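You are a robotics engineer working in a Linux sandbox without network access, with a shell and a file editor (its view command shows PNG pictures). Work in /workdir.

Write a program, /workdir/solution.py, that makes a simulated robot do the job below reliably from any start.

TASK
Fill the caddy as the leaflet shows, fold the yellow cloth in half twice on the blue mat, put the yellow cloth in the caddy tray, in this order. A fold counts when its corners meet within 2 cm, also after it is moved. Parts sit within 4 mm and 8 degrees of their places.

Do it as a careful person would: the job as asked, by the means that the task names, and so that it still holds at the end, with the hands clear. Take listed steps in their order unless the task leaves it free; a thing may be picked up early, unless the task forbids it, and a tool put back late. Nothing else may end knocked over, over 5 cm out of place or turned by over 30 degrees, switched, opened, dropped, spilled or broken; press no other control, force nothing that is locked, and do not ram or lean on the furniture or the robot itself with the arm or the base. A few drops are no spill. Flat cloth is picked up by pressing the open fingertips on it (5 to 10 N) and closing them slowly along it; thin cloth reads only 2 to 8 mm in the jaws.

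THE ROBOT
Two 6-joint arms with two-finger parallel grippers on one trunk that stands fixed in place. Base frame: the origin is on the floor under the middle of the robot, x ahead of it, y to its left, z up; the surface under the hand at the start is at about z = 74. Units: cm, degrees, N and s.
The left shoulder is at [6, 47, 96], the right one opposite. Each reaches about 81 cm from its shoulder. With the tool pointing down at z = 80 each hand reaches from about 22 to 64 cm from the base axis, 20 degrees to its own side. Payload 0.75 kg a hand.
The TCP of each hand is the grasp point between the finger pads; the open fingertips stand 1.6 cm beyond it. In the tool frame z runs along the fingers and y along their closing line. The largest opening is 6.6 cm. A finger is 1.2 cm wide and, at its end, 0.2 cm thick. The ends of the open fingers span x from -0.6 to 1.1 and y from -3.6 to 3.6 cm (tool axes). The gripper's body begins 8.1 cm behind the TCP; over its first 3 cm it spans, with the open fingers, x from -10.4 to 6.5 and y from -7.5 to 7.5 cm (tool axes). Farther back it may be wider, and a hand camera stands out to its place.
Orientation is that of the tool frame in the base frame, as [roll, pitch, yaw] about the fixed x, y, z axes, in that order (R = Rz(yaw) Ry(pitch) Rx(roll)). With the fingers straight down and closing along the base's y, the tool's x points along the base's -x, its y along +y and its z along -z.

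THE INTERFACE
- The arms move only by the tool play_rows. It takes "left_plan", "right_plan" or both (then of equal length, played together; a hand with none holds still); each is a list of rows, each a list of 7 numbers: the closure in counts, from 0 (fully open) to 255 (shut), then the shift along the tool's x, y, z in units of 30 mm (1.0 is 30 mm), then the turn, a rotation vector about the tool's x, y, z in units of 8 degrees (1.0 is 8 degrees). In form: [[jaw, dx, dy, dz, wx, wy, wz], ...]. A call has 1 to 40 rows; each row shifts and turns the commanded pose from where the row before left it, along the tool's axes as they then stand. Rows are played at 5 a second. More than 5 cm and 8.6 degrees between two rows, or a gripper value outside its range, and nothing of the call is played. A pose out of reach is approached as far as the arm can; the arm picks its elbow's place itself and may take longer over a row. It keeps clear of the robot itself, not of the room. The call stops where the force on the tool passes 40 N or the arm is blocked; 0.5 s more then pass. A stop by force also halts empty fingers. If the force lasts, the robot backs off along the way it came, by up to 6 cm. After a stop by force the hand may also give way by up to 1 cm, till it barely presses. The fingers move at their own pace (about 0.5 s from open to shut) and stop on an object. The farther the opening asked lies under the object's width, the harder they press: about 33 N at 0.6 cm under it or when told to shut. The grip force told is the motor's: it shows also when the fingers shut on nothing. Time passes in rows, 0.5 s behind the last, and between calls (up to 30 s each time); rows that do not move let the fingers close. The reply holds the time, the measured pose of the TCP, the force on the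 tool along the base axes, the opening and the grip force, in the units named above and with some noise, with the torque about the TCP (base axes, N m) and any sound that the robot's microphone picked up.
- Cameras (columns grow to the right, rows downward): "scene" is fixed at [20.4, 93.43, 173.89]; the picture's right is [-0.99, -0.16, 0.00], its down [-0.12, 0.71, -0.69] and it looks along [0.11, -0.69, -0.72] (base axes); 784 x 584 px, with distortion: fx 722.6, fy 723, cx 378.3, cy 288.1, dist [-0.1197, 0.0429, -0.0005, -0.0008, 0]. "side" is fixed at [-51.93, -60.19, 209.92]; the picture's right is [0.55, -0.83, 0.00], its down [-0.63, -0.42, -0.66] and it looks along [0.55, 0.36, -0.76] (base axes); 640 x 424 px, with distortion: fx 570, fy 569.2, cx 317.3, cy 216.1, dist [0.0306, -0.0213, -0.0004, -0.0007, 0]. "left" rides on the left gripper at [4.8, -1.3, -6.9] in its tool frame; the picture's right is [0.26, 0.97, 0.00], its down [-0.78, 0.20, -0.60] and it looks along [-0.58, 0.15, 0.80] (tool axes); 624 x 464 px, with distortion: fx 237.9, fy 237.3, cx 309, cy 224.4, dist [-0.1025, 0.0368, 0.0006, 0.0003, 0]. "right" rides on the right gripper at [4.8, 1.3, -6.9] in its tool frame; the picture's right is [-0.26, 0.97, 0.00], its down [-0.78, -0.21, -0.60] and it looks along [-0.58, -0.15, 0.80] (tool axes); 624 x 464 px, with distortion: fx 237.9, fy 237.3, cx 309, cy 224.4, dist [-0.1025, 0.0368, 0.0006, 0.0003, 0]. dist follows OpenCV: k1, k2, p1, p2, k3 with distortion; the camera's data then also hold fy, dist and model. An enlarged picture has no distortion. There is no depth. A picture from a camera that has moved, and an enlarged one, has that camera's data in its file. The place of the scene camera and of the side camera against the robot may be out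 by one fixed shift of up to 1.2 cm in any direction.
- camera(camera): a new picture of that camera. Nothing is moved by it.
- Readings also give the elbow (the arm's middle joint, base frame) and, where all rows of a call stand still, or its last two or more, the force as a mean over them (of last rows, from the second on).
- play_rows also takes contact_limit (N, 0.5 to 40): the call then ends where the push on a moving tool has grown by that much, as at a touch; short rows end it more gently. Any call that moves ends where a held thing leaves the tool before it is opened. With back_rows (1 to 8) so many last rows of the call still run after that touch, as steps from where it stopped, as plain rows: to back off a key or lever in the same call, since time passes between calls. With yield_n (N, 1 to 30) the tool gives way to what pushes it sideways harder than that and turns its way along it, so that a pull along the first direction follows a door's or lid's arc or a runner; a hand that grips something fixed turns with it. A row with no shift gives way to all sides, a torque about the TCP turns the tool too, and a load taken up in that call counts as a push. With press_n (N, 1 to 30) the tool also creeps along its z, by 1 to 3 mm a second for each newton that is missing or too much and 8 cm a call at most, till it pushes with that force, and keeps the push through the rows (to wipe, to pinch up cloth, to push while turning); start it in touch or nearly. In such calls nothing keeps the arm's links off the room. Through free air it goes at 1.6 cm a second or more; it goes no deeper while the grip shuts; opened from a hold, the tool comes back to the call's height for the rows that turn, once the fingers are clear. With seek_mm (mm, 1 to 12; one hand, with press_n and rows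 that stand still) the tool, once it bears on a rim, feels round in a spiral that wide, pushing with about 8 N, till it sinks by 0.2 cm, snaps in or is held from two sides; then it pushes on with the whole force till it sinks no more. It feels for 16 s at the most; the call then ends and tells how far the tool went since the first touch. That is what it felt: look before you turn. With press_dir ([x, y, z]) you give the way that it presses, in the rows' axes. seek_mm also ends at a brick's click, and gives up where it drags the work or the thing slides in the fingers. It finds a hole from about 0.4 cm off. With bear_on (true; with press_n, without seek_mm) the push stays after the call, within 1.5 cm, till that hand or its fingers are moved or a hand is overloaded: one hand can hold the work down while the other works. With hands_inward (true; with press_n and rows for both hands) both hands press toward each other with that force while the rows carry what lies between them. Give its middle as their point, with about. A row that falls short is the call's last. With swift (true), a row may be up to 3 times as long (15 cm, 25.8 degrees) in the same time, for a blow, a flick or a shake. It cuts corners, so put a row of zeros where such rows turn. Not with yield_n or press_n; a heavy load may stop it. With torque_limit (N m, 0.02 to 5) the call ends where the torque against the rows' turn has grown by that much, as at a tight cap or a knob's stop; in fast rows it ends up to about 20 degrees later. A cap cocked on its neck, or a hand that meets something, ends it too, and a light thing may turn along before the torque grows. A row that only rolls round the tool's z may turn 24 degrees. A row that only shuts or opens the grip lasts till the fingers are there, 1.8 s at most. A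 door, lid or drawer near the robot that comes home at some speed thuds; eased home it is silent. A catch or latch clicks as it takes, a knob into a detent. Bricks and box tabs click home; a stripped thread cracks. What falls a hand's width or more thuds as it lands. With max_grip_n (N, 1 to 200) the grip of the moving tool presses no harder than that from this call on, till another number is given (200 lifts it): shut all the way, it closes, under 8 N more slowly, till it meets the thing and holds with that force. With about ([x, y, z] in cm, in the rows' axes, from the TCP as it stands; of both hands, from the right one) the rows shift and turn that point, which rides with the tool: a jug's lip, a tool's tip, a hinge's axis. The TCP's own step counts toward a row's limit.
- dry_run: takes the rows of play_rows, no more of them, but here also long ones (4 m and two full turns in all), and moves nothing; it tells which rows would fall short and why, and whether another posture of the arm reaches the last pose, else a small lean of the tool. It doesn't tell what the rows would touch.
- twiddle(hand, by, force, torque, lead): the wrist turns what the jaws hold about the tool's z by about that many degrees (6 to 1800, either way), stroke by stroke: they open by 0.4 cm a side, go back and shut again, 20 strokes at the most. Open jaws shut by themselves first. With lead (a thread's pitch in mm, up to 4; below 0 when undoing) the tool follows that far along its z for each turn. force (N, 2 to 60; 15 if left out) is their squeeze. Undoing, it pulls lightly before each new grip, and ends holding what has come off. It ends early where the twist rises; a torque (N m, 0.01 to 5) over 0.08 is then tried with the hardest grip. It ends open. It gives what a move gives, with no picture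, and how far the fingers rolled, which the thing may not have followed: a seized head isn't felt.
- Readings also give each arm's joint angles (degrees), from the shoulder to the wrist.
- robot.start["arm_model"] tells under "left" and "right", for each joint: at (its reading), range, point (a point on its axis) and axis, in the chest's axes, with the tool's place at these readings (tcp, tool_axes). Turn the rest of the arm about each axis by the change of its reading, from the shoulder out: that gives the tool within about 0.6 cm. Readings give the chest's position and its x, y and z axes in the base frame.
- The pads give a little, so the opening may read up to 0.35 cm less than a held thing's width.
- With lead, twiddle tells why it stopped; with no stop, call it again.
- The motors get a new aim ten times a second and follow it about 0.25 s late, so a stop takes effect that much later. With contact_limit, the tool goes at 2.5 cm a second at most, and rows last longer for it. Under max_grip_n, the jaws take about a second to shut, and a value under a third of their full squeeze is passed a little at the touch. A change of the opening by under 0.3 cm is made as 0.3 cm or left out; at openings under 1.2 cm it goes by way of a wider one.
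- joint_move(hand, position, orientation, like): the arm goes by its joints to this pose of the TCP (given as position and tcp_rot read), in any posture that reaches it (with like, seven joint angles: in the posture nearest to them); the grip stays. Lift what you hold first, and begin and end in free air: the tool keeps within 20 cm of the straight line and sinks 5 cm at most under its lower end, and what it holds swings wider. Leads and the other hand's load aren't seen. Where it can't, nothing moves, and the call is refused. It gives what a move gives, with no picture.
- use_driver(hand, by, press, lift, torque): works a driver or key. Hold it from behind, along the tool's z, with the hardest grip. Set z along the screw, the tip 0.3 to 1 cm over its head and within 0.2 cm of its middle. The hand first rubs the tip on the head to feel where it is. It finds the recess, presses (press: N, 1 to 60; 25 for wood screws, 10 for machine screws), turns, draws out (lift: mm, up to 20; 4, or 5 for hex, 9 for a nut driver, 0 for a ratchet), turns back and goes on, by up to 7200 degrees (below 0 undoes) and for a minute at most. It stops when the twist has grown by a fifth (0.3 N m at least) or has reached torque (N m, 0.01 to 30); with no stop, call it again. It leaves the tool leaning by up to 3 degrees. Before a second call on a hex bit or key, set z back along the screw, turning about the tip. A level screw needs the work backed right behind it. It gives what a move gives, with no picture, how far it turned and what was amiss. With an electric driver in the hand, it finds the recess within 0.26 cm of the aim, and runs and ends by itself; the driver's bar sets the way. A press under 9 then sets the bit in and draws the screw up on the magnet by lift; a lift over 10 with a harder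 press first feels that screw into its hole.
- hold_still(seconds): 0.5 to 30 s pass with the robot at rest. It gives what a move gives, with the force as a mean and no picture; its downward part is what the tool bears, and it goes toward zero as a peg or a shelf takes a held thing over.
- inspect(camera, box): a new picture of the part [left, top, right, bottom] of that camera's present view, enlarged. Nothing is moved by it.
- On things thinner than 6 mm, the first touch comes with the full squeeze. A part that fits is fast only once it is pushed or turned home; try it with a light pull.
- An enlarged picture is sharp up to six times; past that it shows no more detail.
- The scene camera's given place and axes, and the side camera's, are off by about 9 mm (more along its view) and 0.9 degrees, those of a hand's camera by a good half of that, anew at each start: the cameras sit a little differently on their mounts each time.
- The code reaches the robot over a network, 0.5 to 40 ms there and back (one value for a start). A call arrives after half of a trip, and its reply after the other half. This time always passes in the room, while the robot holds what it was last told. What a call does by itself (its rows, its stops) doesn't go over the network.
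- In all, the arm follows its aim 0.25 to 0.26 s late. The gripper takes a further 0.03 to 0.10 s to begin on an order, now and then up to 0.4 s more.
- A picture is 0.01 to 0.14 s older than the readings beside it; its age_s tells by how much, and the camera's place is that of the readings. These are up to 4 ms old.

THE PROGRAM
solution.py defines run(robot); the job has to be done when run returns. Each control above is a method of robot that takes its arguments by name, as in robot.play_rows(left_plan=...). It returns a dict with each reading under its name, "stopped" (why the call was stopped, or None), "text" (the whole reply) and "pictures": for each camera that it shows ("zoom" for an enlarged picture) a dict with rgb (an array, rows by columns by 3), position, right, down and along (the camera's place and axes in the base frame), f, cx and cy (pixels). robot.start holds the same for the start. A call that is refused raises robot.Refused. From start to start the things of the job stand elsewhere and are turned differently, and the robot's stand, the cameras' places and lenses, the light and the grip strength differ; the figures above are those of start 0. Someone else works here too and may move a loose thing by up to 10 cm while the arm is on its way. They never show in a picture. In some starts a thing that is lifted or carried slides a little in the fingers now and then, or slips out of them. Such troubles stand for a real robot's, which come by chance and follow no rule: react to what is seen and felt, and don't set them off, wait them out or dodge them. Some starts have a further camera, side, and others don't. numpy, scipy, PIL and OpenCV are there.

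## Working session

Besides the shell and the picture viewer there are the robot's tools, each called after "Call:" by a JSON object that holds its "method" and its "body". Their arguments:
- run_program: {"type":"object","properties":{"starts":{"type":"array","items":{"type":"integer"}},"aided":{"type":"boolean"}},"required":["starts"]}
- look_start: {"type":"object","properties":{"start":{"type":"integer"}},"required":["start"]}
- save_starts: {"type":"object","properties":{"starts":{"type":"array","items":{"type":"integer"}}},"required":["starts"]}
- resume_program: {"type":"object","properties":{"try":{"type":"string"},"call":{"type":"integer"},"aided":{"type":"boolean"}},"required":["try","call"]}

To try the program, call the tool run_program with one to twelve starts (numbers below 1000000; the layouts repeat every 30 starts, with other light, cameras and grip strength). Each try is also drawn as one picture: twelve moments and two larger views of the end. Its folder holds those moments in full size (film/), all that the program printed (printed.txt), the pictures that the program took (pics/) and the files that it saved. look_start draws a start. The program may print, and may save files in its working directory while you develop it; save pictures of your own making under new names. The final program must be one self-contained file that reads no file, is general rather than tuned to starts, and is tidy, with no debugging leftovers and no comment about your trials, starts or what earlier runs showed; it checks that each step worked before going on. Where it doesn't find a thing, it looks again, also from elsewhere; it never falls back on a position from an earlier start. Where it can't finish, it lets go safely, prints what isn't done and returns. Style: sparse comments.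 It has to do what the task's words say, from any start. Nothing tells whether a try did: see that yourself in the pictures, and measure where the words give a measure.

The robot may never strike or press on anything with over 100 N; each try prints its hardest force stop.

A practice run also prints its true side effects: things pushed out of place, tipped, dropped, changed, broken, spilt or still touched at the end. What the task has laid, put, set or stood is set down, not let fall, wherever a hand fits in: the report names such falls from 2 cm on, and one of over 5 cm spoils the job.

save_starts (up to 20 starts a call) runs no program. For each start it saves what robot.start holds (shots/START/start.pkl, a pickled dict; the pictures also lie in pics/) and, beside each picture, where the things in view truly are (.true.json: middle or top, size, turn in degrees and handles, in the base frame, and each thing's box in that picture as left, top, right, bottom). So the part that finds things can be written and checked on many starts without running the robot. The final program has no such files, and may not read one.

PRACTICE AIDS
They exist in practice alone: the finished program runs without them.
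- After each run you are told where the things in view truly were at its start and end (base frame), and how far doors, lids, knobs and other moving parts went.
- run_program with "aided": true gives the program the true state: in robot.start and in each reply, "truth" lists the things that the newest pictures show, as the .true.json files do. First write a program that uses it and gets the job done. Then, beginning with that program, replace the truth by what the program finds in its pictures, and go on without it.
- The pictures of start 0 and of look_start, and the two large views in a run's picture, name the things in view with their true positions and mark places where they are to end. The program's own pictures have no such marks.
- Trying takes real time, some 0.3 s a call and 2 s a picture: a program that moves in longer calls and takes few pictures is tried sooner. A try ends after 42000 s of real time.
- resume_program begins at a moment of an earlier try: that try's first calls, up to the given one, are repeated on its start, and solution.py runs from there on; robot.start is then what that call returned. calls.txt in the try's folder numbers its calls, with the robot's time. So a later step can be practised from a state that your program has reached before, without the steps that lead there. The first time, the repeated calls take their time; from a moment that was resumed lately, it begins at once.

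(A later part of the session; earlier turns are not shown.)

```bash
cd /workdir; cat src/p2_view.py src/p3_survey.py
```

```text
# ---------------------------------------------------------------- pictures

def sample(image, pixels):
    flat = np.asarray(pixels, np.float32).reshape(-1, 2)
    padded = np.resize(flat, (len(flat) // 1024 + 1, 1024, 2))
    values = cv2.remap(np.asarray(image, np.float32), padded, None, cv2.INTER_LINEAR)
    values = values.reshape((-1,) + image.shape[2:])[:len(flat)]
    return values.reshape(np.shape(pixels)[:-1] + image.shape[2:])


def disc(radius):
    y, x = np.mgrid[-int(radius):int(radius) + 1, -int(radius):int(radius) + 1]
    return (np.hypot(x, y) <= radius).astype(np.uint8)


def grid(centre, half, cell):
    ticks = np.arange(-round(half / cell), round(half / cell) + 1) * cell
    return np.stack(np.meshgrid(centre[0] + ticks, centre[1] + ticks), -1)


class View:
    """A picture from a hand's camera."""

    def __init__(self, arm, picture):
        self.arm, self.joints = arm, arm.joints
        axes = Rotation.from_matrix(np.transpose([picture[k] for k in ("right", "down", "along")]))
        self.reading = frame(picture["position"], axes.as_matrix())
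        self.mount = np.linalg.inv(arm.reading) @ self.reading
        self.focal = np.array([picture["f"], picture.get("fy", picture["f"])])
        self.centre = np.array([picture["cx"], picture["cy"]])
        self.dist = np.array(picture.get("dist", np.zeros(5)), float)
        self.raw = cv2.GaussianBlur(np.asarray(picture["rgb"], np.float32), (0, 0), 0.7)
        self.size = np.array(self.raw.shape[1::-1])
        self.masks = {}

    @property
    def rgb(self):
        return self.raw * self.arm.balance

    @property
    def frame(self):
        return self.arm.camera(self.joints, self.reading, self.arm.error)

    def project(self, points, camera=None):
        camera = self.frame if camera is None else camera
        local = (points - camera[:3, 3]) @ camera[:3, :3]
        x, y = np.moveaxis(np.clip(local[..., :2] / np.maximum(local[..., 2:], 0.01), -4, 4), -1, 0)
        k1, k2, p1, p2 = self.dist[:4]
        r = x * x + y * y
        gain = 1 + k1 * r + k2 * r * r + 2 * (p1 * y + p2 * x)
        return np.stack([x * gain + p2 * r, y * gain + p1 * r], -1) * self.focal + self.centre

    def rays(self, pixels):
        """Undistorted directions in the camera's axes, with z = 1."""
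        seen = (np.asarray(pixels, float) - self.centre) / self.focal
        rays = at_height(seen, 1.0)
        for _ in range(12):
            rays[..., :2] += 0.8 * (seen - (self.project(rays, np.eye(4)) - self.centre) / self.focal)
        return rays

    def on_level(self, pixels, z):
        camera = self.frame
        rays = self.rays(pixels) @ camera[:3, :3].T
        return (camera[:3, 3] + rays * (z - camera[2, 3]) / rays[..., 2:])[..., :2]

    def shows(self, pixels, margin=2):
        return ((pixels >= margin) & (pixels <= self.size - 1 - margin)).all(-1)

    def mask(self, colour):
        key = colour, *self.arm.balance
        if key not in self.masks:
            self.masks[key] = self.classify(colour)
        return self.masks[key]

    def classify(self, colour):
        r, g, b = np.moveaxis(np.log(self.rgb + 8), -1, 0)
        red, blue, light = r - g, b - g, self.rgb.max(-1)
        grey = (np.abs(red - 0.08) < 0.25) & (np.abs(blue + 0.03) < 0.27)
        return {
            "blue": lambda: (blue - red > 0.4) & (red < -0.15) & (blue > 0.12),
            "wood": lambda: (red + 0.45 * blue > 0.08) & (red < 0.6) & (blue < -0.1),
            "straw": lambda: (red + 0.42 * blue < 0.06) & (np.abs(red - 0.25) < 0.25) & (blue < -0.24),
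            "yellow": lambda: self.mask("straw") & ((light > 150) | (blue < -0.6)),
            "red": lambda: (red > 0.6) & (blue > -0.35),
            "green": lambda: (red < -0.12) & (blue < -0.3),
            "teal": lambda: (red < -0.35) & (np.abs(blue) < 0.25),
            "orange": lambda: (red > 0.42) & (blue < -0.48),
            "white": lambda: grey & (light > 150),
            "dark": lambda: grey & (light < 125),
        }[colour]()

    def tint(self, colour):
        return self.rgb @ np.float32({
            "red": (1, -0.5, -0.5), "green": (-0.6, 1.3, -0.7), "teal": (-1, 0.5, 0.5),
            "white": (0.2, 0.2, 0.2), "orange": (0.8, 0, -0.8)}[colour])


def look(arm):
    return View(arm, arm.robot.camera(camera=arm.name)["pictures"][arm.name])


def facing(point, distance, spin, lean=(0, 0)):
    """The pose from which the hand's camera sees the point clear of the fingers."""
    tool = pose(point, point[2], spin, lean)
    tool[:3] -= pose_frame(tool)[:3, :3] @ [4.8 - 0.2 * distance, 0, distance - 6.9]
    return tool


# ---------------------------------------------------------------- mat, caddy and calibration

Marks = namedtuple("Marks", "view thing points rays normals")


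def find_rectangle(views, colour, size, yaws):
    """Rough place of the rectangle of this size that has this colour inside and wood around it."""
    votes = [(view, 1.0 * view.mask(colour) - view.mask("wood")) for view in views]
    best = size.prod() / 3, None
    for yaw in yaws:
        spots = placed(np.array([50, 0, yaw]), grid((0, 0), 75, 1.0))
        vote = np.clip(sum(sample(m, v.project(at_height(spots, TABLE))) for v, m in votes), -1, 1)
        inner, outer = (cv2.boxFilter(vote, -1, tuple(int(s) + band for s in size), normalize=False)
                        for band in (0, 6))
        score = 2 * inner - outer
        if score.max() > best[0]:
            best = score.max(), np.r_[spots.reshape(-1, 2)[score.argmax()], yaw]
    return best[1]


def border(size):
    """Points round a rectangle, with their outward directions."""
    corners = size / 2 * [[-1, -1], [1, -1], [1, 1], [-1, 1]]
    sides = [np.linspace(a, b, 42)[1:-1] for a, b in zip(corners, np.roll(corners, -1, 0))]
    return np.concatenate(sides), np.repeat([-90, 0, 90, 180], 40)


def edge_marks(view, thing, colour, place, points, outward, span):
    """Where the colour gives way to wood, sought within span pixels of these points."""
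    outward, expected = heading(place[2] + outward), placed(place, points)
    pixels = view.project(expected)
    normals = unit(left_of(view.project(expected + 0.01 * at_height(left_of(outward), 0)) - pixels))
    steps = np.arange(-span - 5, span + 5.1, 0.5)
    lines = pixels[:, None] + steps[:, None] * normals[:, None]
    inside, wood = (np.roll(ndimage.uniform_filter1d(sample(view.mask(name), lines), 5), shift, 1)
                    for name, shift in ((colour, 7), ("wood", -7)))
    between = (inside * wood > 0.9) & (np.abs(steps) <= span)
    rise = np.maximum(np.gradient(sample(view.tint("orange"), lines), axis=1), 1e-3)
    peak = steps[(rise * between).argmax(1)]
    offset = np.average(steps + 0 * rise, 1, rise ** 2 * (np.abs(steps - peak[:, None]) <= 2.5))
    found = between.any(1)
    return Marks(view, thing, points[found], view.rays(pixels + offset[:, None] * normals)[found], normals[found])


def mat_marks(view, mat, span):
    points, outward = border(MAT_SIZE)
    return edge_marks(view, "mat", "blue", mat, at_height(points, MAT_TOP), outward, span)


def wall_marks(view, caddy, span):
    points, outward = border(CADDY_SIZE)
    faces_camera = ((view.frame[:2, 3] - placed(caddy, points)) * heading(caddy[2] + outward)).sum(1) > 0
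    heights = np.where(faces_camera, TABLE, np.where(points[:, 1] > WELL_ROW - 3, RIM, WALL_TOP))
    return edge_marks(view, "caddy", "dark", caddy, at_height(points, heights), outward, span)


def ring(item, count=16):
    return at_height([item.well, WELL_ROW] + (item.width / 2 + 0.3) * heading(np.arange(count) * 360 / count), RIM)


def find_caddy(view):
    """Rough place of the caddy from the row of coloured rims round its wells, or None."""
    cell = 0.2
    spots = grid(view.on_level(view.size * [0.5, 0.25], RIM), 36, cell)
    pixels, answers = view.project(at_height(spots, RIM)), []
    for item in ITEMS:
        tint = sample(view.tint(item.colour), pixels)
        offsets = np.round((ring(item)[:, :2] - [item.well, WELL_ROW]) / cell).astype(int)
        around = np.sort([np.roll(tint, -o[::-1], (0, 1)) for o in offsets], 0)[3]
        answer = np.clip((around - cv2.dilate(tint, disc(item.width / 4 / cell)) - 4) / 20, 0, 1)
        answers.append(cv2.GaussianBlur(cv2.dilate(answer, disc(3)), (0, 0), 1.5))
    best = 2.3, None
    for yaw in np.arange(-180, 0, 1.5):
        offsets = placed(np.array([0, 0, yaw]), [[item.well, 0] for item in ITEMS]) / cell
        score = sum(np.roll(a, -np.round(o[::-1]).astype(int), (0, 1)) for a, o in zip(answers, offsets))
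        if score.max() > best[0]:
            best = score.max(), np.r_[spots.reshape(-1, 2)[score.argmax()] - WELL_ROW * heading(yaw + 90), yaw]
    if best[1] is None or len(rim_marks(view, best[1], 12).points) < 2 * 4:
        return None
    return best[1]


def rim_marks(view, caddy, span, items=ITEMS):
    """Middles of the rims that show whole, sought within span pixels of where they are expected."""
    points, found = [], []
    shifts = grid((0, 0), span, span / 24).reshape(-1, 1, 2)
    for item in items:
        outline = view.project(placed(caddy, ring(item, 24)))
        if not view.shows(outline).all() or np.linalg.eigvalsh(np.cov(outline.T))[0] < 6:
            continue
        tint = view.tint(item.colour)
        hole = sample(tint, 0.4 * outline + 0.6 * outline.mean(0) + shifts).mean(1, keepdims=True)
        contrast = sample(tint, outline + shifts) - hole
        score = np.sqrt(np.maximum(contrast, 0)).mean(1)
        best = contrast[score.argmax()]
        if best.min() > max(6, 0.3 * np.median(best)):
            shift = np.average(shifts[:, 0], 0, np.maximum(score - 0.9 * score.max(), 0))
            if np.abs(shift).max() < 0.85 * span:
                points.append([item.well, WELL_ROW, RIM])
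                found.append(view.project(placed(caddy, points[-1])) + shift)
    points, found = np.reshape(points, (-1, 3)), np.reshape(found, (-1, 2))
    return Marks(view, "caddy", points.repeat(2, 0), view.rays(found).repeat(2, 0),
                 np.tile(2.5 * np.eye(2), (len(points), 1)))


def mark_misfit(points, cameras, rays, normals):
    """Distance of the marks from where they were seen, in units of about a pixel."""
    local = np.einsum("ni,nij->nj", points - cameras[:, :3, 3], cameras[:, :3, :3])
    return 240 * ((local[:, :2] / local[:, 2:] - rays[:, :2]) * normals).sum(1)


def track_caddy(view, caddy):
    """The caddy's place, measured anew near the given one, or None."""
    camera = view.frame
    for span in (12, 4):
        marks = wall_marks(view, caddy, span), rim_marks(view, caddy, span)
        points, rays, normals = (np.concatenate(part) for part in list(zip(*marks))[2:])
        if len(points) < 25:
            return None

        def misfit(place):
            return mark_misfit(placed(place, points), camera[None].repeat(len(points), 0), rays, normals)

        caddy, covariance = robust_fit(misfit, caddy, caddy, (1, 1, 3), 0.4)
    return caddy if np.median(np.abs(misfit(caddy))) < 1 and np.trace(covariance) < 0.1 else None


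class Survey:
    """Fits the places of mat and caddy together with the errors of both arms and their cameras."""

    # distance, spin, lean outward, lean sideways
    STANCES = ((42, 0, 0, 0), (34, 65, -5, 0), (28, 60, 25, 25), (28, -25, 15, 30), (40, 0, 50, 0),
               (28, 25, 15, -30), (28, -60, 25, -25), (34, -65, -5, 0), (26, 0, -15, 0), (26, 0, 30, 0))

    def __init__(self, arms):
        self.arms, self.views, self.marks = arms, [], []
        self.mat = self.caddy = None

    def tour(self, arm, sights):
        for index, (distance, spin, out, aside) in enumerate(self.STANCES):
            sight = sights()[index % len(sights())]
            ahead = arm.outward(sight)
            stance = facing(at_height(sight, TABLE), distance, bearing(ahead) + spin,
                            out * ahead + aside * left_of(ahead))
            stance[2] = max(stance[2], CLEAR)
            arm.move(within_reach(arm, stance), wait=1)
            self.add(look(arm))
        blues = [sample(m.view.raw, m.view.project(m.rays, np.eye(4)) - 5 * m.normals)
                 for m in self.marks if m.view.arm is arm and m.thing == "mat" and len(m.points)]
        if not blues:
            raise Trouble(f"the {arm.name} camera does not see the mat")
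        arm.balance = MAT_COLOUR / np.median(np.concatenate(blues), 0)

    def add(self, view):
        self.views.append(view)
        self.marks.append(mat_marks(view, self.mat, 35))
        self.fit()
        if self.caddy is None:
            self.caddy = find_caddy(view)
        if self.caddy is not None:
            self.marks.append(rim_marks(view, self.caddy, 14))
            self.fit()

    def refine(self):
        self.marks = [mat_marks(view, self.mat, 4) for view in self.views]
        if self.caddy is not None:
            self.marks += [find(view, self.caddy, 5) for view in self.views for find in (rim_marks, wall_marks)]
        return self.fit()

    def fit(self):
        groups = []
        for number, arm in enumerate(self.arms):
            for thing in ("mat", "caddy"):
                marks = [m for m in self.marks if m.view.arm is arm and m.thing == thing and len(m.points)]
                if marks:
                    groups.append((number, thing, np.array([m.view.joints for m in marks]),
                                   np.array([m.view.reading for m in marks]),
                                   np.repeat(range(len(marks)), [len(m.points) for m in marks]),
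                                   *(np.concatenate(part) for part in list(zip(*marks))[2:])))
        if not groups:
            return np.inf

        def misfit(x):
            places, errors = {"mat": x[:3], "caddy": x[3:6]}, x[6:].reshape(2, -1)
            return np.concatenate([
                mark_misfit(placed(places[thing], points),
                            self.arms[number].camera(joints, readings, errors[number])[index], rays, normals)
                for number, thing, joints, readings, index, points, rays, normals in groups])

        places = np.r_[self.mat, np.zeros(3) if self.caddy is None else self.caddy]
        errors = np.concatenate([arm.error for arm in self.arms])
        x, self.cov = robust_fit(misfit, np.r_[places, errors], np.r_[places, 0 * errors],
                          np.r_[[10] * 6, Arm.ERROR_SPREAD, Arm.ERROR_SPREAD], 0.4)
        self.mat, self.caddy = x[:3], None if self.caddy is None else x[3:6]
        for arm, error in zip(self.arms, x[6:].reshape(2, -1)):
            arm.error = error
        return np.median(np.abs(misfit(x)))


CLEAR = TABLE + 19


def within_reach(arm, tool):
    """The pose, drawn toward the shoulder or pushed from it as far as the arm needs."""
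    options = (shifted(tool, way * size * arm.outward(tool)) for size in range(60) for way in (-1, 1))
    return next((option for option in options if arm.reaches(option, 57)), tool)


def raised(tool, z):
    return shifted(tool, z=max(z - tool[2], 0))


def travel(arm, tool):
    """Go there over the top of everything on the table."""
    if arm.move(raised(arm.pose, CLEAR), raised(tool, CLEAR), tool, wait=1):
        raise Trouble(f"the {arm.name} arm was stopped on its way")


def park(arm):
    rest = pose((30, 48 * arm.side), 106, 0)
    if norm(arm.pose[:3] - rest[:3]) > 4:
        travel(arm, rest)


def survey_table(robot, left, right):
    survey = Survey((left, right))
    views = [View(arm, robot.start["pictures"][arm.name]) for arm in (left, right)]
    park(right)
    for y in (22, 42, 2):
        left.move(pose((36, y), 112, 0), wait=1)
        views.append(look(left))
        survey.mat = find_rectangle(views, "blue", MAT_SIZE, range(-180, 0, 3))
        if survey.mat is not None:
            break
    else:
        raise Trouble("the blue mat was not found")
    survey.add(views[-1])

    def near_mat(*spots):
        return list(placed(np.r_[survey.mat[:2], wrap(survey.mat[2], 90)], spots))

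    def wells():
        return [] if survey.caddy is None else [placed(survey.caddy, [0, WELL_ROW])]

    survey.tour(left, lambda: near_mat((0, -12), (-12, 12), (-12, -14), (10, -18), (10, 12)))
    park(left)
    survey.tour(right, lambda: near_mat((0, -26), (-14, -24)) + wells())
    survey.refine()
    if survey.refine() > 1 or survey.caddy is None:
        raise Trouble("the mat and the caddy could not be measured")
    return survey
```

```bash
cd /workdir; cat src/p4_items.py src/p4b_table.py src/p5_caddy.py
```

```text
# ---------------------------------------------------------------- finding the items

def item_evidence(view, item, spots):
    """For each spot, how well the picture shows the item standing there, from 0 to 1."""
    camera = view.frame
    near = unit(camera[:2, 3] - spots[..., :2])
    aside = left_of(near)

    def around(image, radius, angles, z):
        offsets = radius * heading(np.array(angles))
        return sample(image, view.project(
            np.array([spots + at_height(a * near + b * aside, z) for a, b in offsets]), camera))

    def stands_out(inner, angles, z):
        return np.clip(norm(around(shades, body + 0.7, angles, z) - inner) / 1.2 - 0.7, 0, 1).mean(0)

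    body, waist, shades = item.width / 2, 0.52 * item.shoulder, np.sqrt(view.rgb)
    top = around(view.mask(item.cap), item.cap_width / 4, (0, 90, 180, 270), item.height).mean(0)
    top *= stands_out(around(shades, 0, (0,), item.height), range(80, 281, 40), item.height) ** 1.5
    label = np.sqrt(np.mean([around(view.mask(item.label), body, (-40, 0, 40), waist + dz)
                             for dz in (-0.6, 0.6)], (0, 1)))
    label *= stands_out(around(shades, body, (-40, 0, 40), waist).mean(0), (-90, 90), waist)
    ground = around(view.mask("wood") | view.mask("blue"), body + 1.2, (-100, -50, 0, 50, 100), 0).mean(0)
    from_above = norm(camera[:2, 3] - spots[:, :2]) < 0.2 * (camera[2, 3] - spots[:, 2])
    return (top * np.maximum(label, 0.7 * from_above)
            * np.where(spots[:, 2] > TABLE, 1, np.clip(0.35 + 1.5 * ground, 0, 1)))


def outline_contrast(view, item, spots):
    """For each spot, how sharply the colour changes across the outline of the item standing there."""
    camera = view.frame
    offset = camera[:3, 3] - spots.mean(0)
    near = bearing(offset)
    body, cap = item.width / 2, item.cap_width / 2
    flank = np.degrees(np.arccos(min(body / norm(offset[:2]), 1)))
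    marks = [(body, near + side * flank, z) for side in (-1, 1) for z in np.linspace(0.4, 1, 7) * item.shoulder]
    marks += [(r, near + a, z) for r, z in ((cap, item.height), (body, item.shoulder))
              for a in np.linspace(flank, 360 - flank, 14)]
    radius, angle, z = np.transpose(marks)
    inner, outer = (sample(np.sqrt(view.rgb), view.project(
        spots[:, None] + at_height((radius[:, None] + gap) * heading(angle), z), camera))
        for gap in np.array([-1, 1]) * norm(offset) / 200)
    shown = (inner.min(-1) > 0) & (outer.min(-1) > 0)
    return np.sqrt(norm(inner - outer))[:, shown.all(0)].sum(1)


def find_item(views, item, near, span, foot=TABLE):
    """Where the item stands upright within span of near, or None."""
    spots = at_height(grid(near, span, 0.4).reshape(-1, 2), foot)
    evidence = np.array([item_evidence(view, item, spots) for view in views])
    best = (evidence ** 2).sum(0).argmax()
    witnesses = [view for view, e in zip(views, evidence[:, best]) if e > 0.35]
    if len(witnesses) < min(2, (len(views) + 1) // 2):
        return None
    spots = at_height(grid(spots[best], 0.9, 0.05).reshape(-1, 2), foot)
    return spots[sum(outline_contrast(view, item, spots) for view in witnesses).argmax(), :2]



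# ---------------------------------------------------------------- room for the hands

def block(*spans):
    ticks = [np.linspace(low, high, int((high - low) / 1.7) + 2) for low, high in spans]
    return np.stack(np.meshgrid(*ticks), -1).reshape(-1, 3)


HAND_BODY = np.concatenate([block((-1.9, 2.4), (-7.5, 7.5), (-9.8, -7)), block((3, 6.7), (-2.4, 2.4), (-9.3, -7)),
                            block((-3.6, 2.5), (-3, 3), (-22, -10)), block((-10.6, -4), (-2.4, 2.4), (-14, -9.7))])


def hand_points(opening):
    fingers = [(x * min(0.6 + 0.42 * d, 2.8), side * (opening / 2 + y * np.clip(0.55 * d - 0.2, 0.2, 2.5)), 1.6 - d)
               for d in np.arange(0, 8.5, 0.9) for x in (-1, 0, 1) for y in (0, 1) for side in (-1, 1)]
    return np.concatenate([fingers, HAND_BODY])


def backed(tool, distance):
    return np.r_[tool[:3] - distance * pose_frame(tool)[:3, 2], tool[3:]]


def local(place, points):
    return placed(np.array([0, 0, -place[2]]), np.asarray(points)[..., :2] - place[:2])


def outside(place, size, points):
    """How far the points lie outside a rectangle; negative inside it."""
    return (np.abs(local(place, points)) - size / 2).max(-1)


class Table:
    """Where things stand, and how much room they leave a hand."""

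    def __init__(self, survey):
        self.left, self.right = survey.arms
        self.mat, self.caddy, self.spots = survey.mat, survey.caddy, {}
        for item in ITEMS:
            spot = find_item(survey.views, item, self.caddy, 42)
            if spot is not None:
                self.spots[item] = at_height(spot, TABLE)

    def well(self, item):
        return placed(self.caddy, [item.well, WELL_ROW, FLOOR])

    def room(self, arm, tool, hand, item=None):
        """Least distance from these points of the hand, and from the forearm, to all but the item."""
        matrix = pose_frame(tool)
        wrist = backed(tool, arm.HAND)[:3]
        forearm = wrist - at_height(np.outer(range(0, 25, 3), arm.outward(wrist)), 4)
        points = np.concatenate([hand @ matrix[:3, :3].T + matrix[:3, 3], forearm])
        xy, z = points[:, :2], points[:, 2]
        back, off = local(self.caddy, xy)[:, 1], outside(self.caddy, CADDY_SIZE, xy)
        top = np.where(norm(points - tool[:3]) > 6, z - TABLE, np.inf)
        stand = np.maximum(xy[:, 0] - STAND_FRONT - 1, z - STAND_TOP)
        leaflet = np.maximum(19 + 0.5 * (z - TABLE) - back, z - 101)
        walls = np.maximum(np.abs(off + 0.25) - 0.25, z - WALL_TOP)
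        wells = np.max([off, WELL_ROW - 3 - back, z - RIM], 0) + 0.7
        items = [np.maximum(norm(xy - spot[:2]) - width / 2, z - spot[2] - height)
                 for other, spot in self.spots.items() if other is not item
                 for width, height in ((other.width, other.shoulder), (other.cap_width, other.height))]
        return np.min([top, stand, leaflet, walls, wells, *items])

# ---------------------------------------------------------------- filling the caddy

def gripping(point, yaw, tilt):
    """The pose that has the point between its fingertips, with a level closing line."""
    return shifted(pose(point, point[2], yaw, tilt * heading(yaw)), -0.4 * np.sin(np.radians(tilt)) * heading(yaw))


def grip_height(item):
    return max(4.6, item.shoulder - 1.8)


Grasp = namedtuple("Grasp", "arm tilt take put room")


class Filling:
    def __init__(self, table):
        self.table, self.left, self.right, self.spots = table, table.left, table.right, table.spots
        self.room, self.well = table.room, table.well

    def best_yaw(self, arm, item, foot, tilt, spare, wanted):
        hand, best = hand_points(min(item.width + spare, arm.OPEN)), (-9, None)
        for turn in sorted(range(-140, 141, 10), key=abs):
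            tool = gripping(foot + [0, 0, grip_height(item)], bearing(arm.outward(foot)) + turn, tilt)
            path = tool, backed(tool, 3), backed(tool, 6), backed(tool, 10)
            if arm.reaches(tool, 59.8) and arm.reaches(path[-1], 59.8):
                room = min(wanted, *(self.room(arm, p, hand, item) for p in path)) - abs(turn) / 600
                best = max(best, (room, tool[5]), key=lambda option: option[0])
        return best

    def plan(self, item, source, target):
        options = []
        for arm in (self.right, self.left):
            for tilt in range(0, 69, 4):
                put_room, put = self.best_yaw(arm, item, target, tilt, 0.5, 0.9)
                if put is not None:
                    take_room, take = self.best_yaw(arm, item, source, tilt, 2.0, 1.5)
                    if take is not None:
                        options.append(Grasp(arm, tilt, take, put, min(put_room, 0.6 * take_room)))
        return max(options, key=lambda grasp: grasp.room - grasp.tilt / 200, default=None)

    def overview(self, arm, point, distance=36, turn=0):
        park(self.left if arm is self.right else self.right)
        ahead = arm.outward(point)
        stances = [facing(at_height(point, TABLE + 3), distance, bearing(ahead) + turn, tilt * ahead)
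                   for tilt in range(10, 51, 5)]
        travel(arm, next((s for s in stances if arm.reaches(s, 57)), within_reach(arm, stances[0])))
        view = look(arm)
        caddy = track_caddy(view, self.table.caddy)
        if caddy is not None:
            self.table.caddy = caddy
        return view

    def pick(self, item, grasp):
        arm, spot = grasp.arm, self.spots[item]
        park(self.left if arm is self.right else self.right)
        arm.opening = arm.OPEN
        tool = gripping(spot + [0, 0, grip_height(item)], grasp.take, grasp.tilt)
        travel(arm, backed(tool, 10))
        seen = find_item([look(arm)], item, spot, 1.2, spot[2])
        if seen is None:
            raise Trouble(f"the {item.name} is no longer where it stood")
        if norm(seen - spot[:2]) > 0.7:
            tool, spot = shifted(tool, seen - spot[:2]), at_height(seen, spot[2])
        arm.opening = min(item.width + 2.0, arm.OPEN)
        arm.move(backed(tool, 7), backed(tool, 1), step=2.5, wait=1)
        arm.settle(tool, 0.15, 5, height=0.2)
        foot = (np.linalg.inv(arm.tool) @ [*spot, 1])[:3] * [1, 0, 1]
        arm.jaws(item.width - 0.2, rows=5, wait=1)
        arm.jaws(0)
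        note_('grip', arm.gap, arm.grip, seen - spot[:2], foot); LOG['ev'].append((NCALL[0], item.name, foot, arm.tool))
        if abs(arm.gap - item.width) > 0.6:
            raise Trouble(f"the {item.name} was not gripped")
        return foot

    def carry(self, item, grasp, foot, target):
        arm = grasp.arm
        tool = gripping(target, grasp.put, grasp.tilt)
        tool[:3] = target - pose_frame(tool)[:3, :3] @ foot
        rim = at_height(item.width / 2 * heading(np.arange(0, 360, 45)), 0) @ arm.tool[:3, :3] + foot
        hand = np.concatenate([hand_points(item.width), rim])
        for lift in range(6, 16):
            top = arm.pose[2] + lift
            stops = raised(arm.pose, top), arm.unwound(raised(tool, top))
            if all(self.room(arm, p, hand, item) > 2 for p in np.linspace(*stops, 30)):
                break
        arm.move(*stops, shifted(tool, z=1), step=2.5, wait=1)
        return tool

    def seat(self, item, grasp, foot):
        """Dip the tipped item's low edge into the well, draw it against the wall and right it."""
        arm, well, ahead = grasp.arm, self.well(item), heading(grasp.put)
        self.carry(item, grasp, foot, at_height(well, RIM + 1))

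        def footed(forward, aside, z, tip):
            tool = gripping(well, grasp.put, grasp.tilt + tip)
            tool[:3] = at_height(well[:2] + forward * ahead + aside * left_of(ahead), RIM + z)
            tool[:3] -= pose_frame(tool)[:3, :3] @ foot
            return tool

        def depth():
            return RIM - (arm.tool @ [*foot, 1])[2]

        def rep(tag):
            d = (arm.tool @ [*foot, 1])[:3] - well; note_(tag, np.array([d[:2] @ ahead, d[:2] @ left_of(ahead), d[2] - 2.6]), arm.gap, arm.force); look(arm)
        for aside, sweep in ((0, 0.25), (0.2, 0.5), (-0.2, 0.5)):
            arm.settle(footed(sweep + 0.1, aside, 0.9, 9), 0.12, 5, foot, 0.3)
            rep('hover')
            arm.move(footed(sweep, aside, -0.5, 9), footed(0, aside + 0.1, -0.7, 9),
                     footed(-sweep, aside - 0.1, -0.9, 9), footed(-sweep / 2, aside, -1.7, 0),
                     step=0.15, turn=1.5, wait=1)
            rep('dipped')
            if depth() > 0.7:
                break
        arm.move(shifted(arm.pose, z=depth() - 3.0), step=0.4, wait=1)
        rep('down')
        arm.jaws(item.width + 0.5, rows=2)
        arm.move(backed(arm.pose, 10), step=2.5)
        arm.opening = arm.OPEN

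    def fill(self):
        for item in ITEMS:
            views = [self.overview(self.right, self.spots[item], 30, turn) for turn in (35, -35)]
            for other in ITEMS[ITEMS.index(item):]:
                seen = find_item(views, other, self.spots[other], 12)
                if seen is not None:
                    if other is item or norm(seen - self.spots[other][:2]) > .4: note_('again', other.name, seen - self.spots[other][:2])
                    self.spots[other] = at_height(seen, TABLE)
            grasp = self.plan(item, self.spots[item], self.well(item))
            note_(item.name, grasp and (grasp.arm.name, np.array(grasp[1:])))
            if grasp is None or grasp.room < -0.35:
                continue
            foot = self.pick(item, grasp)
            self.seat(item, grasp, foot)
            old = self.table.caddy
            view = self.overview(grasp.arm, placed(self.table.caddy, [0, 5]))
            self.spots[item] = self.well(item)
            seen = find_item([view], item, self.well(item), 1.2, FLOOR)
            note_('done', self.table.caddy - old, None if seen is None else seen - self.well(item)[:2], TRUTH[item.name]['foot_top_z'], TRUTH[item.name]['tilt'])
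```

```bash
cd /workdir; cat src/p6_cloth.py; cat dev/cy.py dev/y1.py dev/y2.py dev/rs.py dev/hook.py dev/mk.sh dev/ms.py dev/tg.py dev/tt.py dev/vw.py dev/ed.py dev/state.py
```

```text
# ---------------------------------------------------------------- seeing and holding cloth

CLOTH = 29.3
SPAN = CLOTH - 4.8
TIP = 1.6


class Patch:
    """The cloth as it lies on the table, seen from above."""

    CELL = 0.15

    def __init__(self, views, near, level=MAT_TOP + 0.3, grounds=("blue", "wood")):
        spots = grid(near, 45, self.CELL)
        yellow, ground = np.zeros((2,) + spots.shape[:2], bool)
        for view in views:
            pixels = view.project(at_height(spots, level))
            yellow |= sample(view.mask("yellow"), pixels) > 0.5
            ground |= sample(sum(map(view.mask, grounds)) > 0, pixels) > 0.5
        ground = cv2.morphologyEx(np.uint8(ground), cv2.MORPH_OPEN, disc(2)) > 0
        mask = ndimage.binary_fill_holes(largest(cv2.morphologyEx(np.uint8(yellow & ~ground), cv2.MORPH_CLOSE, disc(2))))
        self.points, self.area = spots[mask], mask.sum() * self.CELL ** 2
        if self.area < 15:
            raise Trouble("the cloth is not in view")
        columns, rows = cv2.findContours(np.uint8(mask), cv2.RETR_EXTERNAL, cv2.CHAIN_APPROX_NONE)[0][0][:, 0].T
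        self.middle, self.rim = self.points.mean(0), spots[rows, columns]
        self.bare = cv2.dilate(np.uint8(ground), disc(5))[rows, columns] > 0
        self.tree = KDTree(self.points)

    def inward(self, point, radius=4):
        return unit(self.points[self.tree.query_ball_point(point, radius)].mean(0) - point)

    def bluntness(self, point, reach=5):
        """How unlike a plain square corner the rim is here: 1 is 12 degrees amiss or 0.6 cm cut off."""
        rim = np.roll(self.rim, -norm(self.rim - point).argmin(), 0) - point
        sides = [side[np.abs(np.maximum.accumulate(norm(side)) - (reach + 1) / 2) < (reach - 1) / 2]
                 for side in (rim, rim[::-1])]
        ways = np.array([unit((norm(side) - norm(side).mean()) @ side) for side in sides])
        normals = left_of(ways)
        vertex = np.linalg.lstsq(normals, [side.mean(0) @ n for side, n in zip(sides, normals)], rcond=None)[0]
        return max(abs(np.degrees(np.arcsin(ways[0] @ ways[1]))) / 12, (norm(vertex) - 0.2) / 0.6)

    def farthest(self, way, near=None, span=np.inf):
        rim = self.rim if near is None else self.rim[self.bare & (norm(self.rim - near) < span)]
        if not len(rim):
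            raise Trouble("the cloth's corner is not where it was")
        return rim[rim @ unit(way) > (rim @ unit(way)).max() - 0.1].mean(0)

    def extent(self, way):
        return np.ptp(self.rim @ way)


def largest(mask):
    labels, _ = ndimage.label(mask)
    return labels == 1 + np.bincount(labels.ravel(), minlength=2)[1:].argmax()


def lowest_corner(views, grip):
    """A point a little above the lowest one of the cloth that hangs from the grip."""
    heights = np.arange(max(grip[2] - 1.45 * CLOTH, RIM + 2), grip[2] - 0.3 * CLOTH, 0.3)
    spots = np.array([at_height(grid(grip, 13, 0.3), z) for z in heights])
    votes = np.zeros(spots.shape[:3])
    for view in views:
        near = cv2.dilate(cv2.erode(np.uint8(view.mask("yellow")), disc(1)), disc(16))
        yellow = cv2.dilate(cv2.erode(near & view.mask("straw"), disc(1)), disc(3))
        votes += sample(np.maximum(yellow, 0.6 * view.mask("dark")), view.project(spots))
    hull = spots[largest(votes > 2.5)]
    if len(hull) < 300:
        raise Trouble("the hanging cloth's lowest corner was not seen")
    tip = np.median(hull[hull[:, 2] < hull[0, 2] + 0.1], 0)
    return tip + 1.0 * unit(hull[norm(hull - tip) < 3].mean(0) - tip)


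def fingertips(arm):
    return (arm.tool @ [0, 0, TIP, 1])[:3]


def check_hold(*arms):
    for arm in arms:
        if arm.gap < 0.035:
            raise Trouble(f"the {arm.name} hand does not hold the cloth")


def hand_cloud(arm, tool):
    matrix, wrist = pose_frame(tool), backed(tool, arm.HAND)[:3]
    way = at_height(-arm.outward(wrist), 0.5)
    forearm = wrist + block((0, 12), (-3, 3), (-3, 3)) @ [way, at_height(left_of(way), 0), (0, 0, 1)]
    return np.concatenate([hand_points(arm.OPEN) @ matrix[:3, :3].T + matrix[:3, 3], forearm])


def dangling(arm, point, spin, lean=(0, 0)):
    """The pose with the fingertips at this point in the air, leaning farther out only where it must."""
    out = arm.outward(point)
    most = min(48 + 3 * (point[2] - TABLE), 90) - lean @ out
    for short in range(30):
        for tilt in sorted(np.arange(-40, max(most, 1), 3), key=abs):
            tool = backed(pose(point[:2] - short * out, point[2], spin, lean + tilt * out), TIP)
            if arm.stretch(tool) < 60 and arm.reaches(tool, 57.5 + norm(tool[3:5]) / 18):
                return tool
    raise Trouble(f"the {arm.name} hand cannot hold the cloth there")


def level(point, way, back=0):
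    """The pose with level fingers that point this way, at the point or so far short of it."""
    return backed(pose(point, point[2], way, 90 * heading(way)), back)


def rolled(point, yaw, roll=0, tilt=0):
    """The pose with the fingertips on the point and the wrist rolled to the right and tilted back."""
    axes = rot([0, 0, yaw]) @ rot([roll, 0, 0]) @ rot([0, -tilt, 0]) @ np.diag([-1, 1, -1])
    return backed(frame_pose(frame(point, axes)), TIP)


def scooping(xy, z, yaw, roll, tilt):
    """The rolled pose, half open, whose lower fingertip is this high over the mat."""
    lower = rolled(at_height(xy, MAT_TOP + 0.15 + 0.5 * np.sin(np.radians(tilt)) + z), yaw, roll, tilt)
    return np.r_[(pose_frame(lower) @ [0, 1.7, 0, 1])[:3], lower[3:]]


def sweep(stops, step=3.0, wait=1):
    """Move one or both hands through their stops, keeping time with each other."""
    legs = {arm: [arm.pose, *map(arm.unwound, poses)] for arm, poses in stops.items()}
    ways = np.diff(list(legs.values()), axis=1)
    counts = np.maximum(norm(ways[..., :3]) / step, norm(ways[..., 3:]) / 7).max(0).astype(int) + 1
    paths = {arm: [] for arm in legs}
    for arm, poses in legs.items():
        for start, end, count in zip(poses, poses[1:], counts):
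            line = list(np.linspace(start, end, count + 1)[1:])
            bent = min(arm.joints_for(tool)[4] for tool in line) > 10
            paths[arm] += line if bent else arm.turning(start, end, count)
    holders = [arm for arm in paths if arm.opening == 0 and arm.gap > 0.08]
    for _ in range(4):
        stopped = follow(paths, wait=wait)
        if not stopped:
            return
        check_hold(*holders)
        if "left the tool" not in stopped:
            break
        done = sum(norm(np.array(path)[:, :3] - arm.pose[:3]) for arm, path in paths.items()).argmin()
        paths = {arm: path[done:] for arm, path in paths.items()}
    raise Trouble("a move was stopped")


def pinch(arm, tool, give=(0, 0)):
    """Press the open fingertips down, close them along the table and lift a little."""
    sweep({arm: [shifted(tool, z=1.5)]})
    arm.settle(shifted(tool, z=0.4), 0.2, 3, height=0.4)
    arm.press([arm.row()] * 5, 5)
    mark('pressed', arm, tool=tool)  # dev
    rows = []
    for arm.opening in np.linspace(arm.opening, 0, 6)[1:]:
        rows.append(arm.row())
    if arm.press(rows + [arm.row()], 5)["stopped"]:
        arm.jaws(0)
    arm.move(shifted(arm.pose, z=1), shifted(arm.pose, give, 2.5), step=1, wait=1)
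    mark('pinched', arm)  # dev


def release(*arms, way=(0, 0)):
    for arm in arms:
        arm.opening = 2.5
    sweep({arm: [arm.pose] * 2 for arm in arms})
    ways = {arm: way - (2 + norm(way)) * arm.outward(arm.pose) * (arm.stretch(arm.pose) > 58) for arm in arms}
    follow({arm: [shifted(arm.pose, min(z / 4, 1) * ways[arm], z) for z in (2, 4, 7, 11)] for arm in arms})
import traceback
SHOTS = {'hung', 'hung2', 'over', 'combed'}
LIMIT = 1500
CHOICES = dict(depth=[1.3], alpha=[45], out=[1.4], in1=[1.4], bias1=[0.3], skew=[0], bias2=[0.2], run=[19], skim=[10.3], roll=[22], low=[1.8], speed=[4], push=[3], deep=[1.4])
def cycles(F):
    rng = np.random.default_rng(); LOG['state']['bench'] = F.bench; t0 = time.time()
    while time.time() - t0 < LIMIT and [m['tag'] for m in LOG['marks'][-6:]] != ['corners', 'fail'] * 3:
        CYCLE[0] += 1
        P.update({k: rng.choice(v) for k, v in CHOICES.items()})
        try:
            F.fold_and_store(); print('ok', end=' ')
            back(F)
        except Trouble as e:
            mark('fail', None, why=str(e)); print(LOG['marks'][-2]['tag'] if len(LOG['marks']) > 1 else str(e), end=' ')
            try: F.put_down()
            except Trouble as e: note_('PUTDOWN', e)
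            for a in (F.left, F.right): a.untangle()
def go(F, L, R): cycles(F)
def back(F):
    R = F.right; c = np.array(TRUTH['yellow cloth']['own_corners']); mid = np.array(TRUTH['yellow cloth']['centre'][:2]); c = c[c[:, 2].argmax(), :2]; way = unit(mid - c)
    tool = F.pinches(R, c + 4 * way, bearing(way))[0][1]; R.opening = 3.5; sweep({R: [shifted(tool, z=10)]}); n = len(LOG['marks']); pinch(R, shifted(tool, z=.6)); del LOG['marks'][n:]
    sweep({R: [dangling(R, p, 60) for p in (fingertips(R) + [0, 0, 40], F.at(8, 10, 42), F.at(10, 12, 20), F.at(8, 9, 7))]}, 4); release(R)
import traceback
def run(robot):
    robot = Spy(robot); L, R = Arm(robot, 'left'), Arm(robot, 'right'); ROBOT[:] = robot, L, R
    rng = np.random.default_rng(); out = []
    try:
        s = survey_table(robot, L, R); table = Table(s)
        LOG['state'] = dict(L=L.error, R=R.error, mat=s.mat, caddy=s.caddy, bal=(L.balance, R.balance))
        try: Filling(table).fill()
        except Trouble as e:
            print(e)
            for a in (L, R): a.jaws(6.6); a.move(raised(a.pose, 95))
        LOG['state']['caddy_end'] = table.caddy; note_('FILLED')
        cycles(Folding(table))
    except Exception: print(traceback.format_exc()[-600:])
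    finally: dump(); print('t', NOW[0], round(time.time() - T0))
LIMIT = 700
import traceback
def setup(robot):
    robot, L, R, mat, caddy = restore(robot); ROBOT[:] = robot, L, R
    T = Table.__new__(Table); T.left, T.right, T.mat, T.caddy, T.spots = L, R, mat, caddy, {}
    T.spots = {i: T.well(i) for i in ITEMS}
    for a in (L, R): a.opening = 0.0 if a.gap < 1 else float(a.gap)
    return Folding(T), L, R
def run(robot):
    try: go(*setup(robot))
    except Exception: print(traceback.format_exc()[-500:])
    finally: dump(); print('t', NOW[0], round(time.time() - T0))

import pickle, time
np.set_printoptions(precision=2, suppress=True, linewidth=200)
LOG = dict(views=[], ev=[]); T0 = time.time(); TRUTH = {}; LAST = {}; NCALL = [0]; NOW = [0]
def note_(*a):
    with open('log.txt', 'a') as f: print('[%d %.0f %.0f]' % (NCALL[0], NOW[0], time.time() - T0), *a, file=f)
def dump(): pickle.dump(LOG, open('log.pkl', 'wb'))
class Spy:
    def __init__(s, robot):
        s.r = robot; s.start = robot.start; s.Refused = robot.Refused; s.take(robot.start)
        LOG['start'] = {k: v for k, v in robot.start.items() if k != 'pictures'}
    def take(s, r):
        LAST.update({a: b for a, b in r.items() if a.startswith(('left_', 'right_'))})
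        NOW[0] = r.get('time', NOW[0]) or 0
        for t in r.get('truth') or []: TRUTH[t['name']] = dict(t, at=NCALL[0])
    def __getattr__(s, k):
        def f(**kw):
            r = getattr(s.r, k)(**kw); NCALL[0] += 1; s.take(r)
            if r.get('stopped'): note_('STOP', k, r['stopped'])
            for name, pic in (r.get('pictures') or {}).items():
                LOG['views'].append(dict(call=NCALL[0], cam=kw.get('camera'), pic={a: b for a, b in pic.items() if a != 'rgb'},
                    reply=dict(LAST, truth=r.get('truth'))))
            return r
        return f
def shot(robot, tag, cam='scene'):
    robot.camera(camera=cam); t = TRUTH['yellow cloth']; LOG['views'][-1]['tag'] = tag
    note_('SHOT', tag, t['at'] == NCALL[0], t['own_corners'], t['lies_open'], t['top_z'], {k: v for k, v in t.items() if k not in ('name', 'centre', 'corners', 'top_z', 'own_corners', 'lies_open', 'box', 'at')})
ROBOT = []; LOG['marks'] = []; CYCLE = [0]; P = {}
def mark(tag, arm=None, **kw):
    if arm is not None: look(arm)
    t = TRUTH.get('yellow cloth') or {}
    if arm is not None and t and t['at'] != NCALL[0] or tag in SHOTS: ROBOT[0].camera(camera='scene'); t = TRUTH.get('yellow cloth') or {}
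    LOG['views'][-1]['tag'] = '%d %s' % (CYCLE[0], tag)
    LOG['marks'].append(dict(kw, tag=tag, cycle=CYCLE[0], call=NCALL[0], t=NOW[0], view=len(LOG['views']) - 1, P=dict(P), arm=arm and arm.name,
        c=np.array(t.get('own_corners', np.zeros((4, 3)))), open=t.get('lies_open'), top=t.get('top_z'), fresh=t.get('at') == NCALL[0],
        **{a.name: dict(tool=a.tool, gap=float(a.gap), force=a.force) for a in ROBOT[1:]}))
    note_('MARK', tag, *['%.2f' % a.gap for a in ROBOT[1:]], kw)
SHOTS = set()
#!/bin/sh
# dev/mk.sh experiment.py : solution.py = sources (without the final run) + hook + experiment
cd /workdir; cat $(ls src/p*.py | grep -v p9_) dev/hook.py "$@" > solution.py; python3 -m py_compile solution.py
import sys,re
exec(open('/workdir/dev/off.py').read())
np.set_printoptions(precision=1)
def tips(m,a): return (m[a]['tool']@[0,0,1.6,1])[:3]
def fmt(v): return re.sub(r'\s+',' ',str(np.round(v,1).tolist() if not isinstance(v,(str,type(None))) else v)).replace(', ',',')
STD=('tag','cycle','call','t','view','P','arm','c','open','top','fresh','left','right')
if __name__=='__main__':
  for run in sorted(glob.glob('/workdir/runs/'+sys.argv[1]+('' if '_' in sys.argv[1] else '*'))):
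    for m in pickle.load(open(run+'/log.pkl','rb'))['marks']:
        if re.fullmatch(sys.argv[2],m['tag']) and (len(sys.argv)<4 or str(m['cycle']) in sys.argv[3].split(',') or '%s.%d'%(run.split('start')[-1],m['cycle']) in sys.argv[3].split(',')):
            print('%s.%d'%(run.split('start')[-1],m['cycle']),m['tag'],'v%d'%m['view'],*[k+'='+fmt(v) for k,v in m.items() if k not in STD],'c',fmt(m['c']),'L',fmt(tips(m,'left')),'R',fmt(tips(m,'right')))
import sys
exec(open('/workdir/dev/off.py').read())
# tg.py RUNGLOB tags cols [cycles] [full]: crops round the cloth for tagged views
import re
def crop(im,w):
    h=cv2.cvtColor(cv2.GaussianBlur(im,(0,0),1.5),cv2.COLOR_BGR2HSV)
    m=cv2.morphologyEx(cv2.inRange(h,(20,165,50),(30,255,255)),cv2.MORPH_OPEN,disc(2)); n,lab,st,_=cv2.connectedComponentsWithStats(cv2.dilate(m,disc(8)))
    x,y,bw,bh=st[1+st[1:,4].argmax(),:4] if n>1 and 'full' not in sys.argv else (0,0,im.shape[1],im.shape[0]); b=[x,y,x+bw,y+bh]; r=max(bw,bh,90)*(.5 if 'full' in sys.argv else .56); k=w/2/r
    return cv2.warpAffine(cv2.GaussianBlur(im,(0,0),max(.3,.4/k)),np.array([[k,0,w/2-k*(b[0]+b[2])/2],[0,k,w/2-k*(b[1]+b[3])/2]]),(w,w),flags=cv2.INTER_CUBIC)
cols=int(sys.argv[3]); w=min(1200//cols,400); ims=[]; tags=[]
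for run in sorted(glob.glob('/workdir/runs/'+sys.argv[1]+('' if '_' in sys.argv[1] else '*'))):
    D=load(run.split('/')[-1])
    for m in D['marks']:
        if re.fullmatch(sys.argv[2],m['tag']) and (len(sys.argv)<5 or sys.argv[4] in ('all','full') or str(m['cycle']) in sys.argv[4].split(',') or '%s.%d'%(run.split('start')[-1],m['cycle']) in sys.argv[4].split(',')):
            ims.append(crop(marked(D,m["view"]),w)); tags.append('%s.%d %s'%(run.split('start')[-1],m['cycle'],m['tag']))
mont(ims[:48],'/workdir/view/a.png',cols,1,tags); print(len(ims))
import sys,re
exec(open('/workdir/dev/off.py').read())
# tt.py RUNGLOB tags cols half [cycles]: top views (merged from the last hand views) at marks
cols=int(sys.argv[3]); half=float(sys.argv[4]); w=min(1200//cols,400); ims=[]; tags=[]
for run in sorted(glob.glob('/workdir/runs/'+sys.argv[1]+('' if '_' in sys.argv[1] else '*'))):
    D=load(run.split('/')[-1]); M=D['marks']
    for k,m in enumerate(M):
        name='%s.%d'%(run.split('start')[-1],m['cycle'])
        if re.fullmatch(sys.argv[2],m['tag']) and (len(sys.argv)<6 or str(m['cycle']) in sys.argv[5].split(',') or name in sys.argv[5].split(',')):
            ids=[i for i in range(max(m['view']-3,M[k-1]['view']+1 if k else 0),m['view']+1)] or [m['view']]
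            t=[t for i in ids for t in D['views'][i]['reply'].get('truth') or [] if t['name']=='yellow cloth']
            c=t[-1]['centre'][:2] if t else m.get('middle',m['c'].mean(0)[:2])
            tops=[top(D,i,c,half,2*half/(w-1)*1.0001)[:w-1,:w-1] for i in ids]
            ims.append(cv2.resize(max(tops,key=lambda im:cv2.inRange(cv2.cvtColor(im,cv2.COLOR_BGR2HSV),(18,140,50),(32,255,255)).sum()),(w,w))); tags.append(name+' '+m['tag'])
mont(ims[:48],'/workdir/view/a.png',cols,1,tags); print(len(ims))
exec(open('/workdir/dev/off.py').read())
# vw.py RUN ids cols [mask colour]: views with true cloth corners
D=load(sys.argv[1]+('' if '_' in sys.argv[1] else '*')); ids=[int(i) for i in sys.argv[2].split(',')]; cols=int(sys.argv[3]); ims=[]
for i in ids:
    im=cv2.imread(D['files'][i]); l=D['views'][i]
    if l['cam'] in D['arms']:
        v=D['view'](i)
        if len(sys.argv)>4: cv2.drawContours(im,cv2.findContours(np.uint8(v.mask(sys.argv[4])),cv2.RETR_LIST,cv2.CHAIN_APPROX_NONE)[0],-1,(255,0,255),1)
        if 'yellow cloth' in v.truth: dots(im,v.project(np.array(v.truth['yellow cloth']['own_corners'])),(0,0,255),3)
    w=1200//cols; ims.append(cv2.resize(im,(w,w*3//4),interpolation=cv2.INTER_AREA))
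mont(ims,'/workdir/view/a.png',cols,1,[str(i) for i in ids])
def ed(f,*pairs):
    f='/workdir/'+f; s=open(f).read()
    for a,b in zip(pairs[::2],pairs[1::2]):
        if isinstance(a,tuple):
            i=s.index(a[0]); j=s.index(a[1],i) if a[1] else len(s); s=s[:i]+b+s[j:]
        else:
            assert s.count(a)==1,(s.count(a),a); s=s.replace(a,b)
    open(f,'w').write(s)
import sys,pickle,glob,numpy as np
S=pickle.load(open(glob.glob('/workdir/runs/'+sys.argv[1])[0]+'/log.pkl','rb'))['state']
print('STATE = {'+', '.join('%r: np.array(%r)'%(k,np.asarray(v,float).round(4).tolist()) for k,v in S.items())+'}')
print('''def restore(robot):
    robot = Spy(robot); L, R = Arm(robot, 'left'), Arm(robot, 'right'); LOG['state'] = STATE
    L.error, R.error = STATE['L'], STATE['R']; L.balance, R.balance = np.float32(STATE['bal'])
    return robot, L, R, STATE['mat'], STATE.get('caddy_end', STATE['caddy'])''')
```

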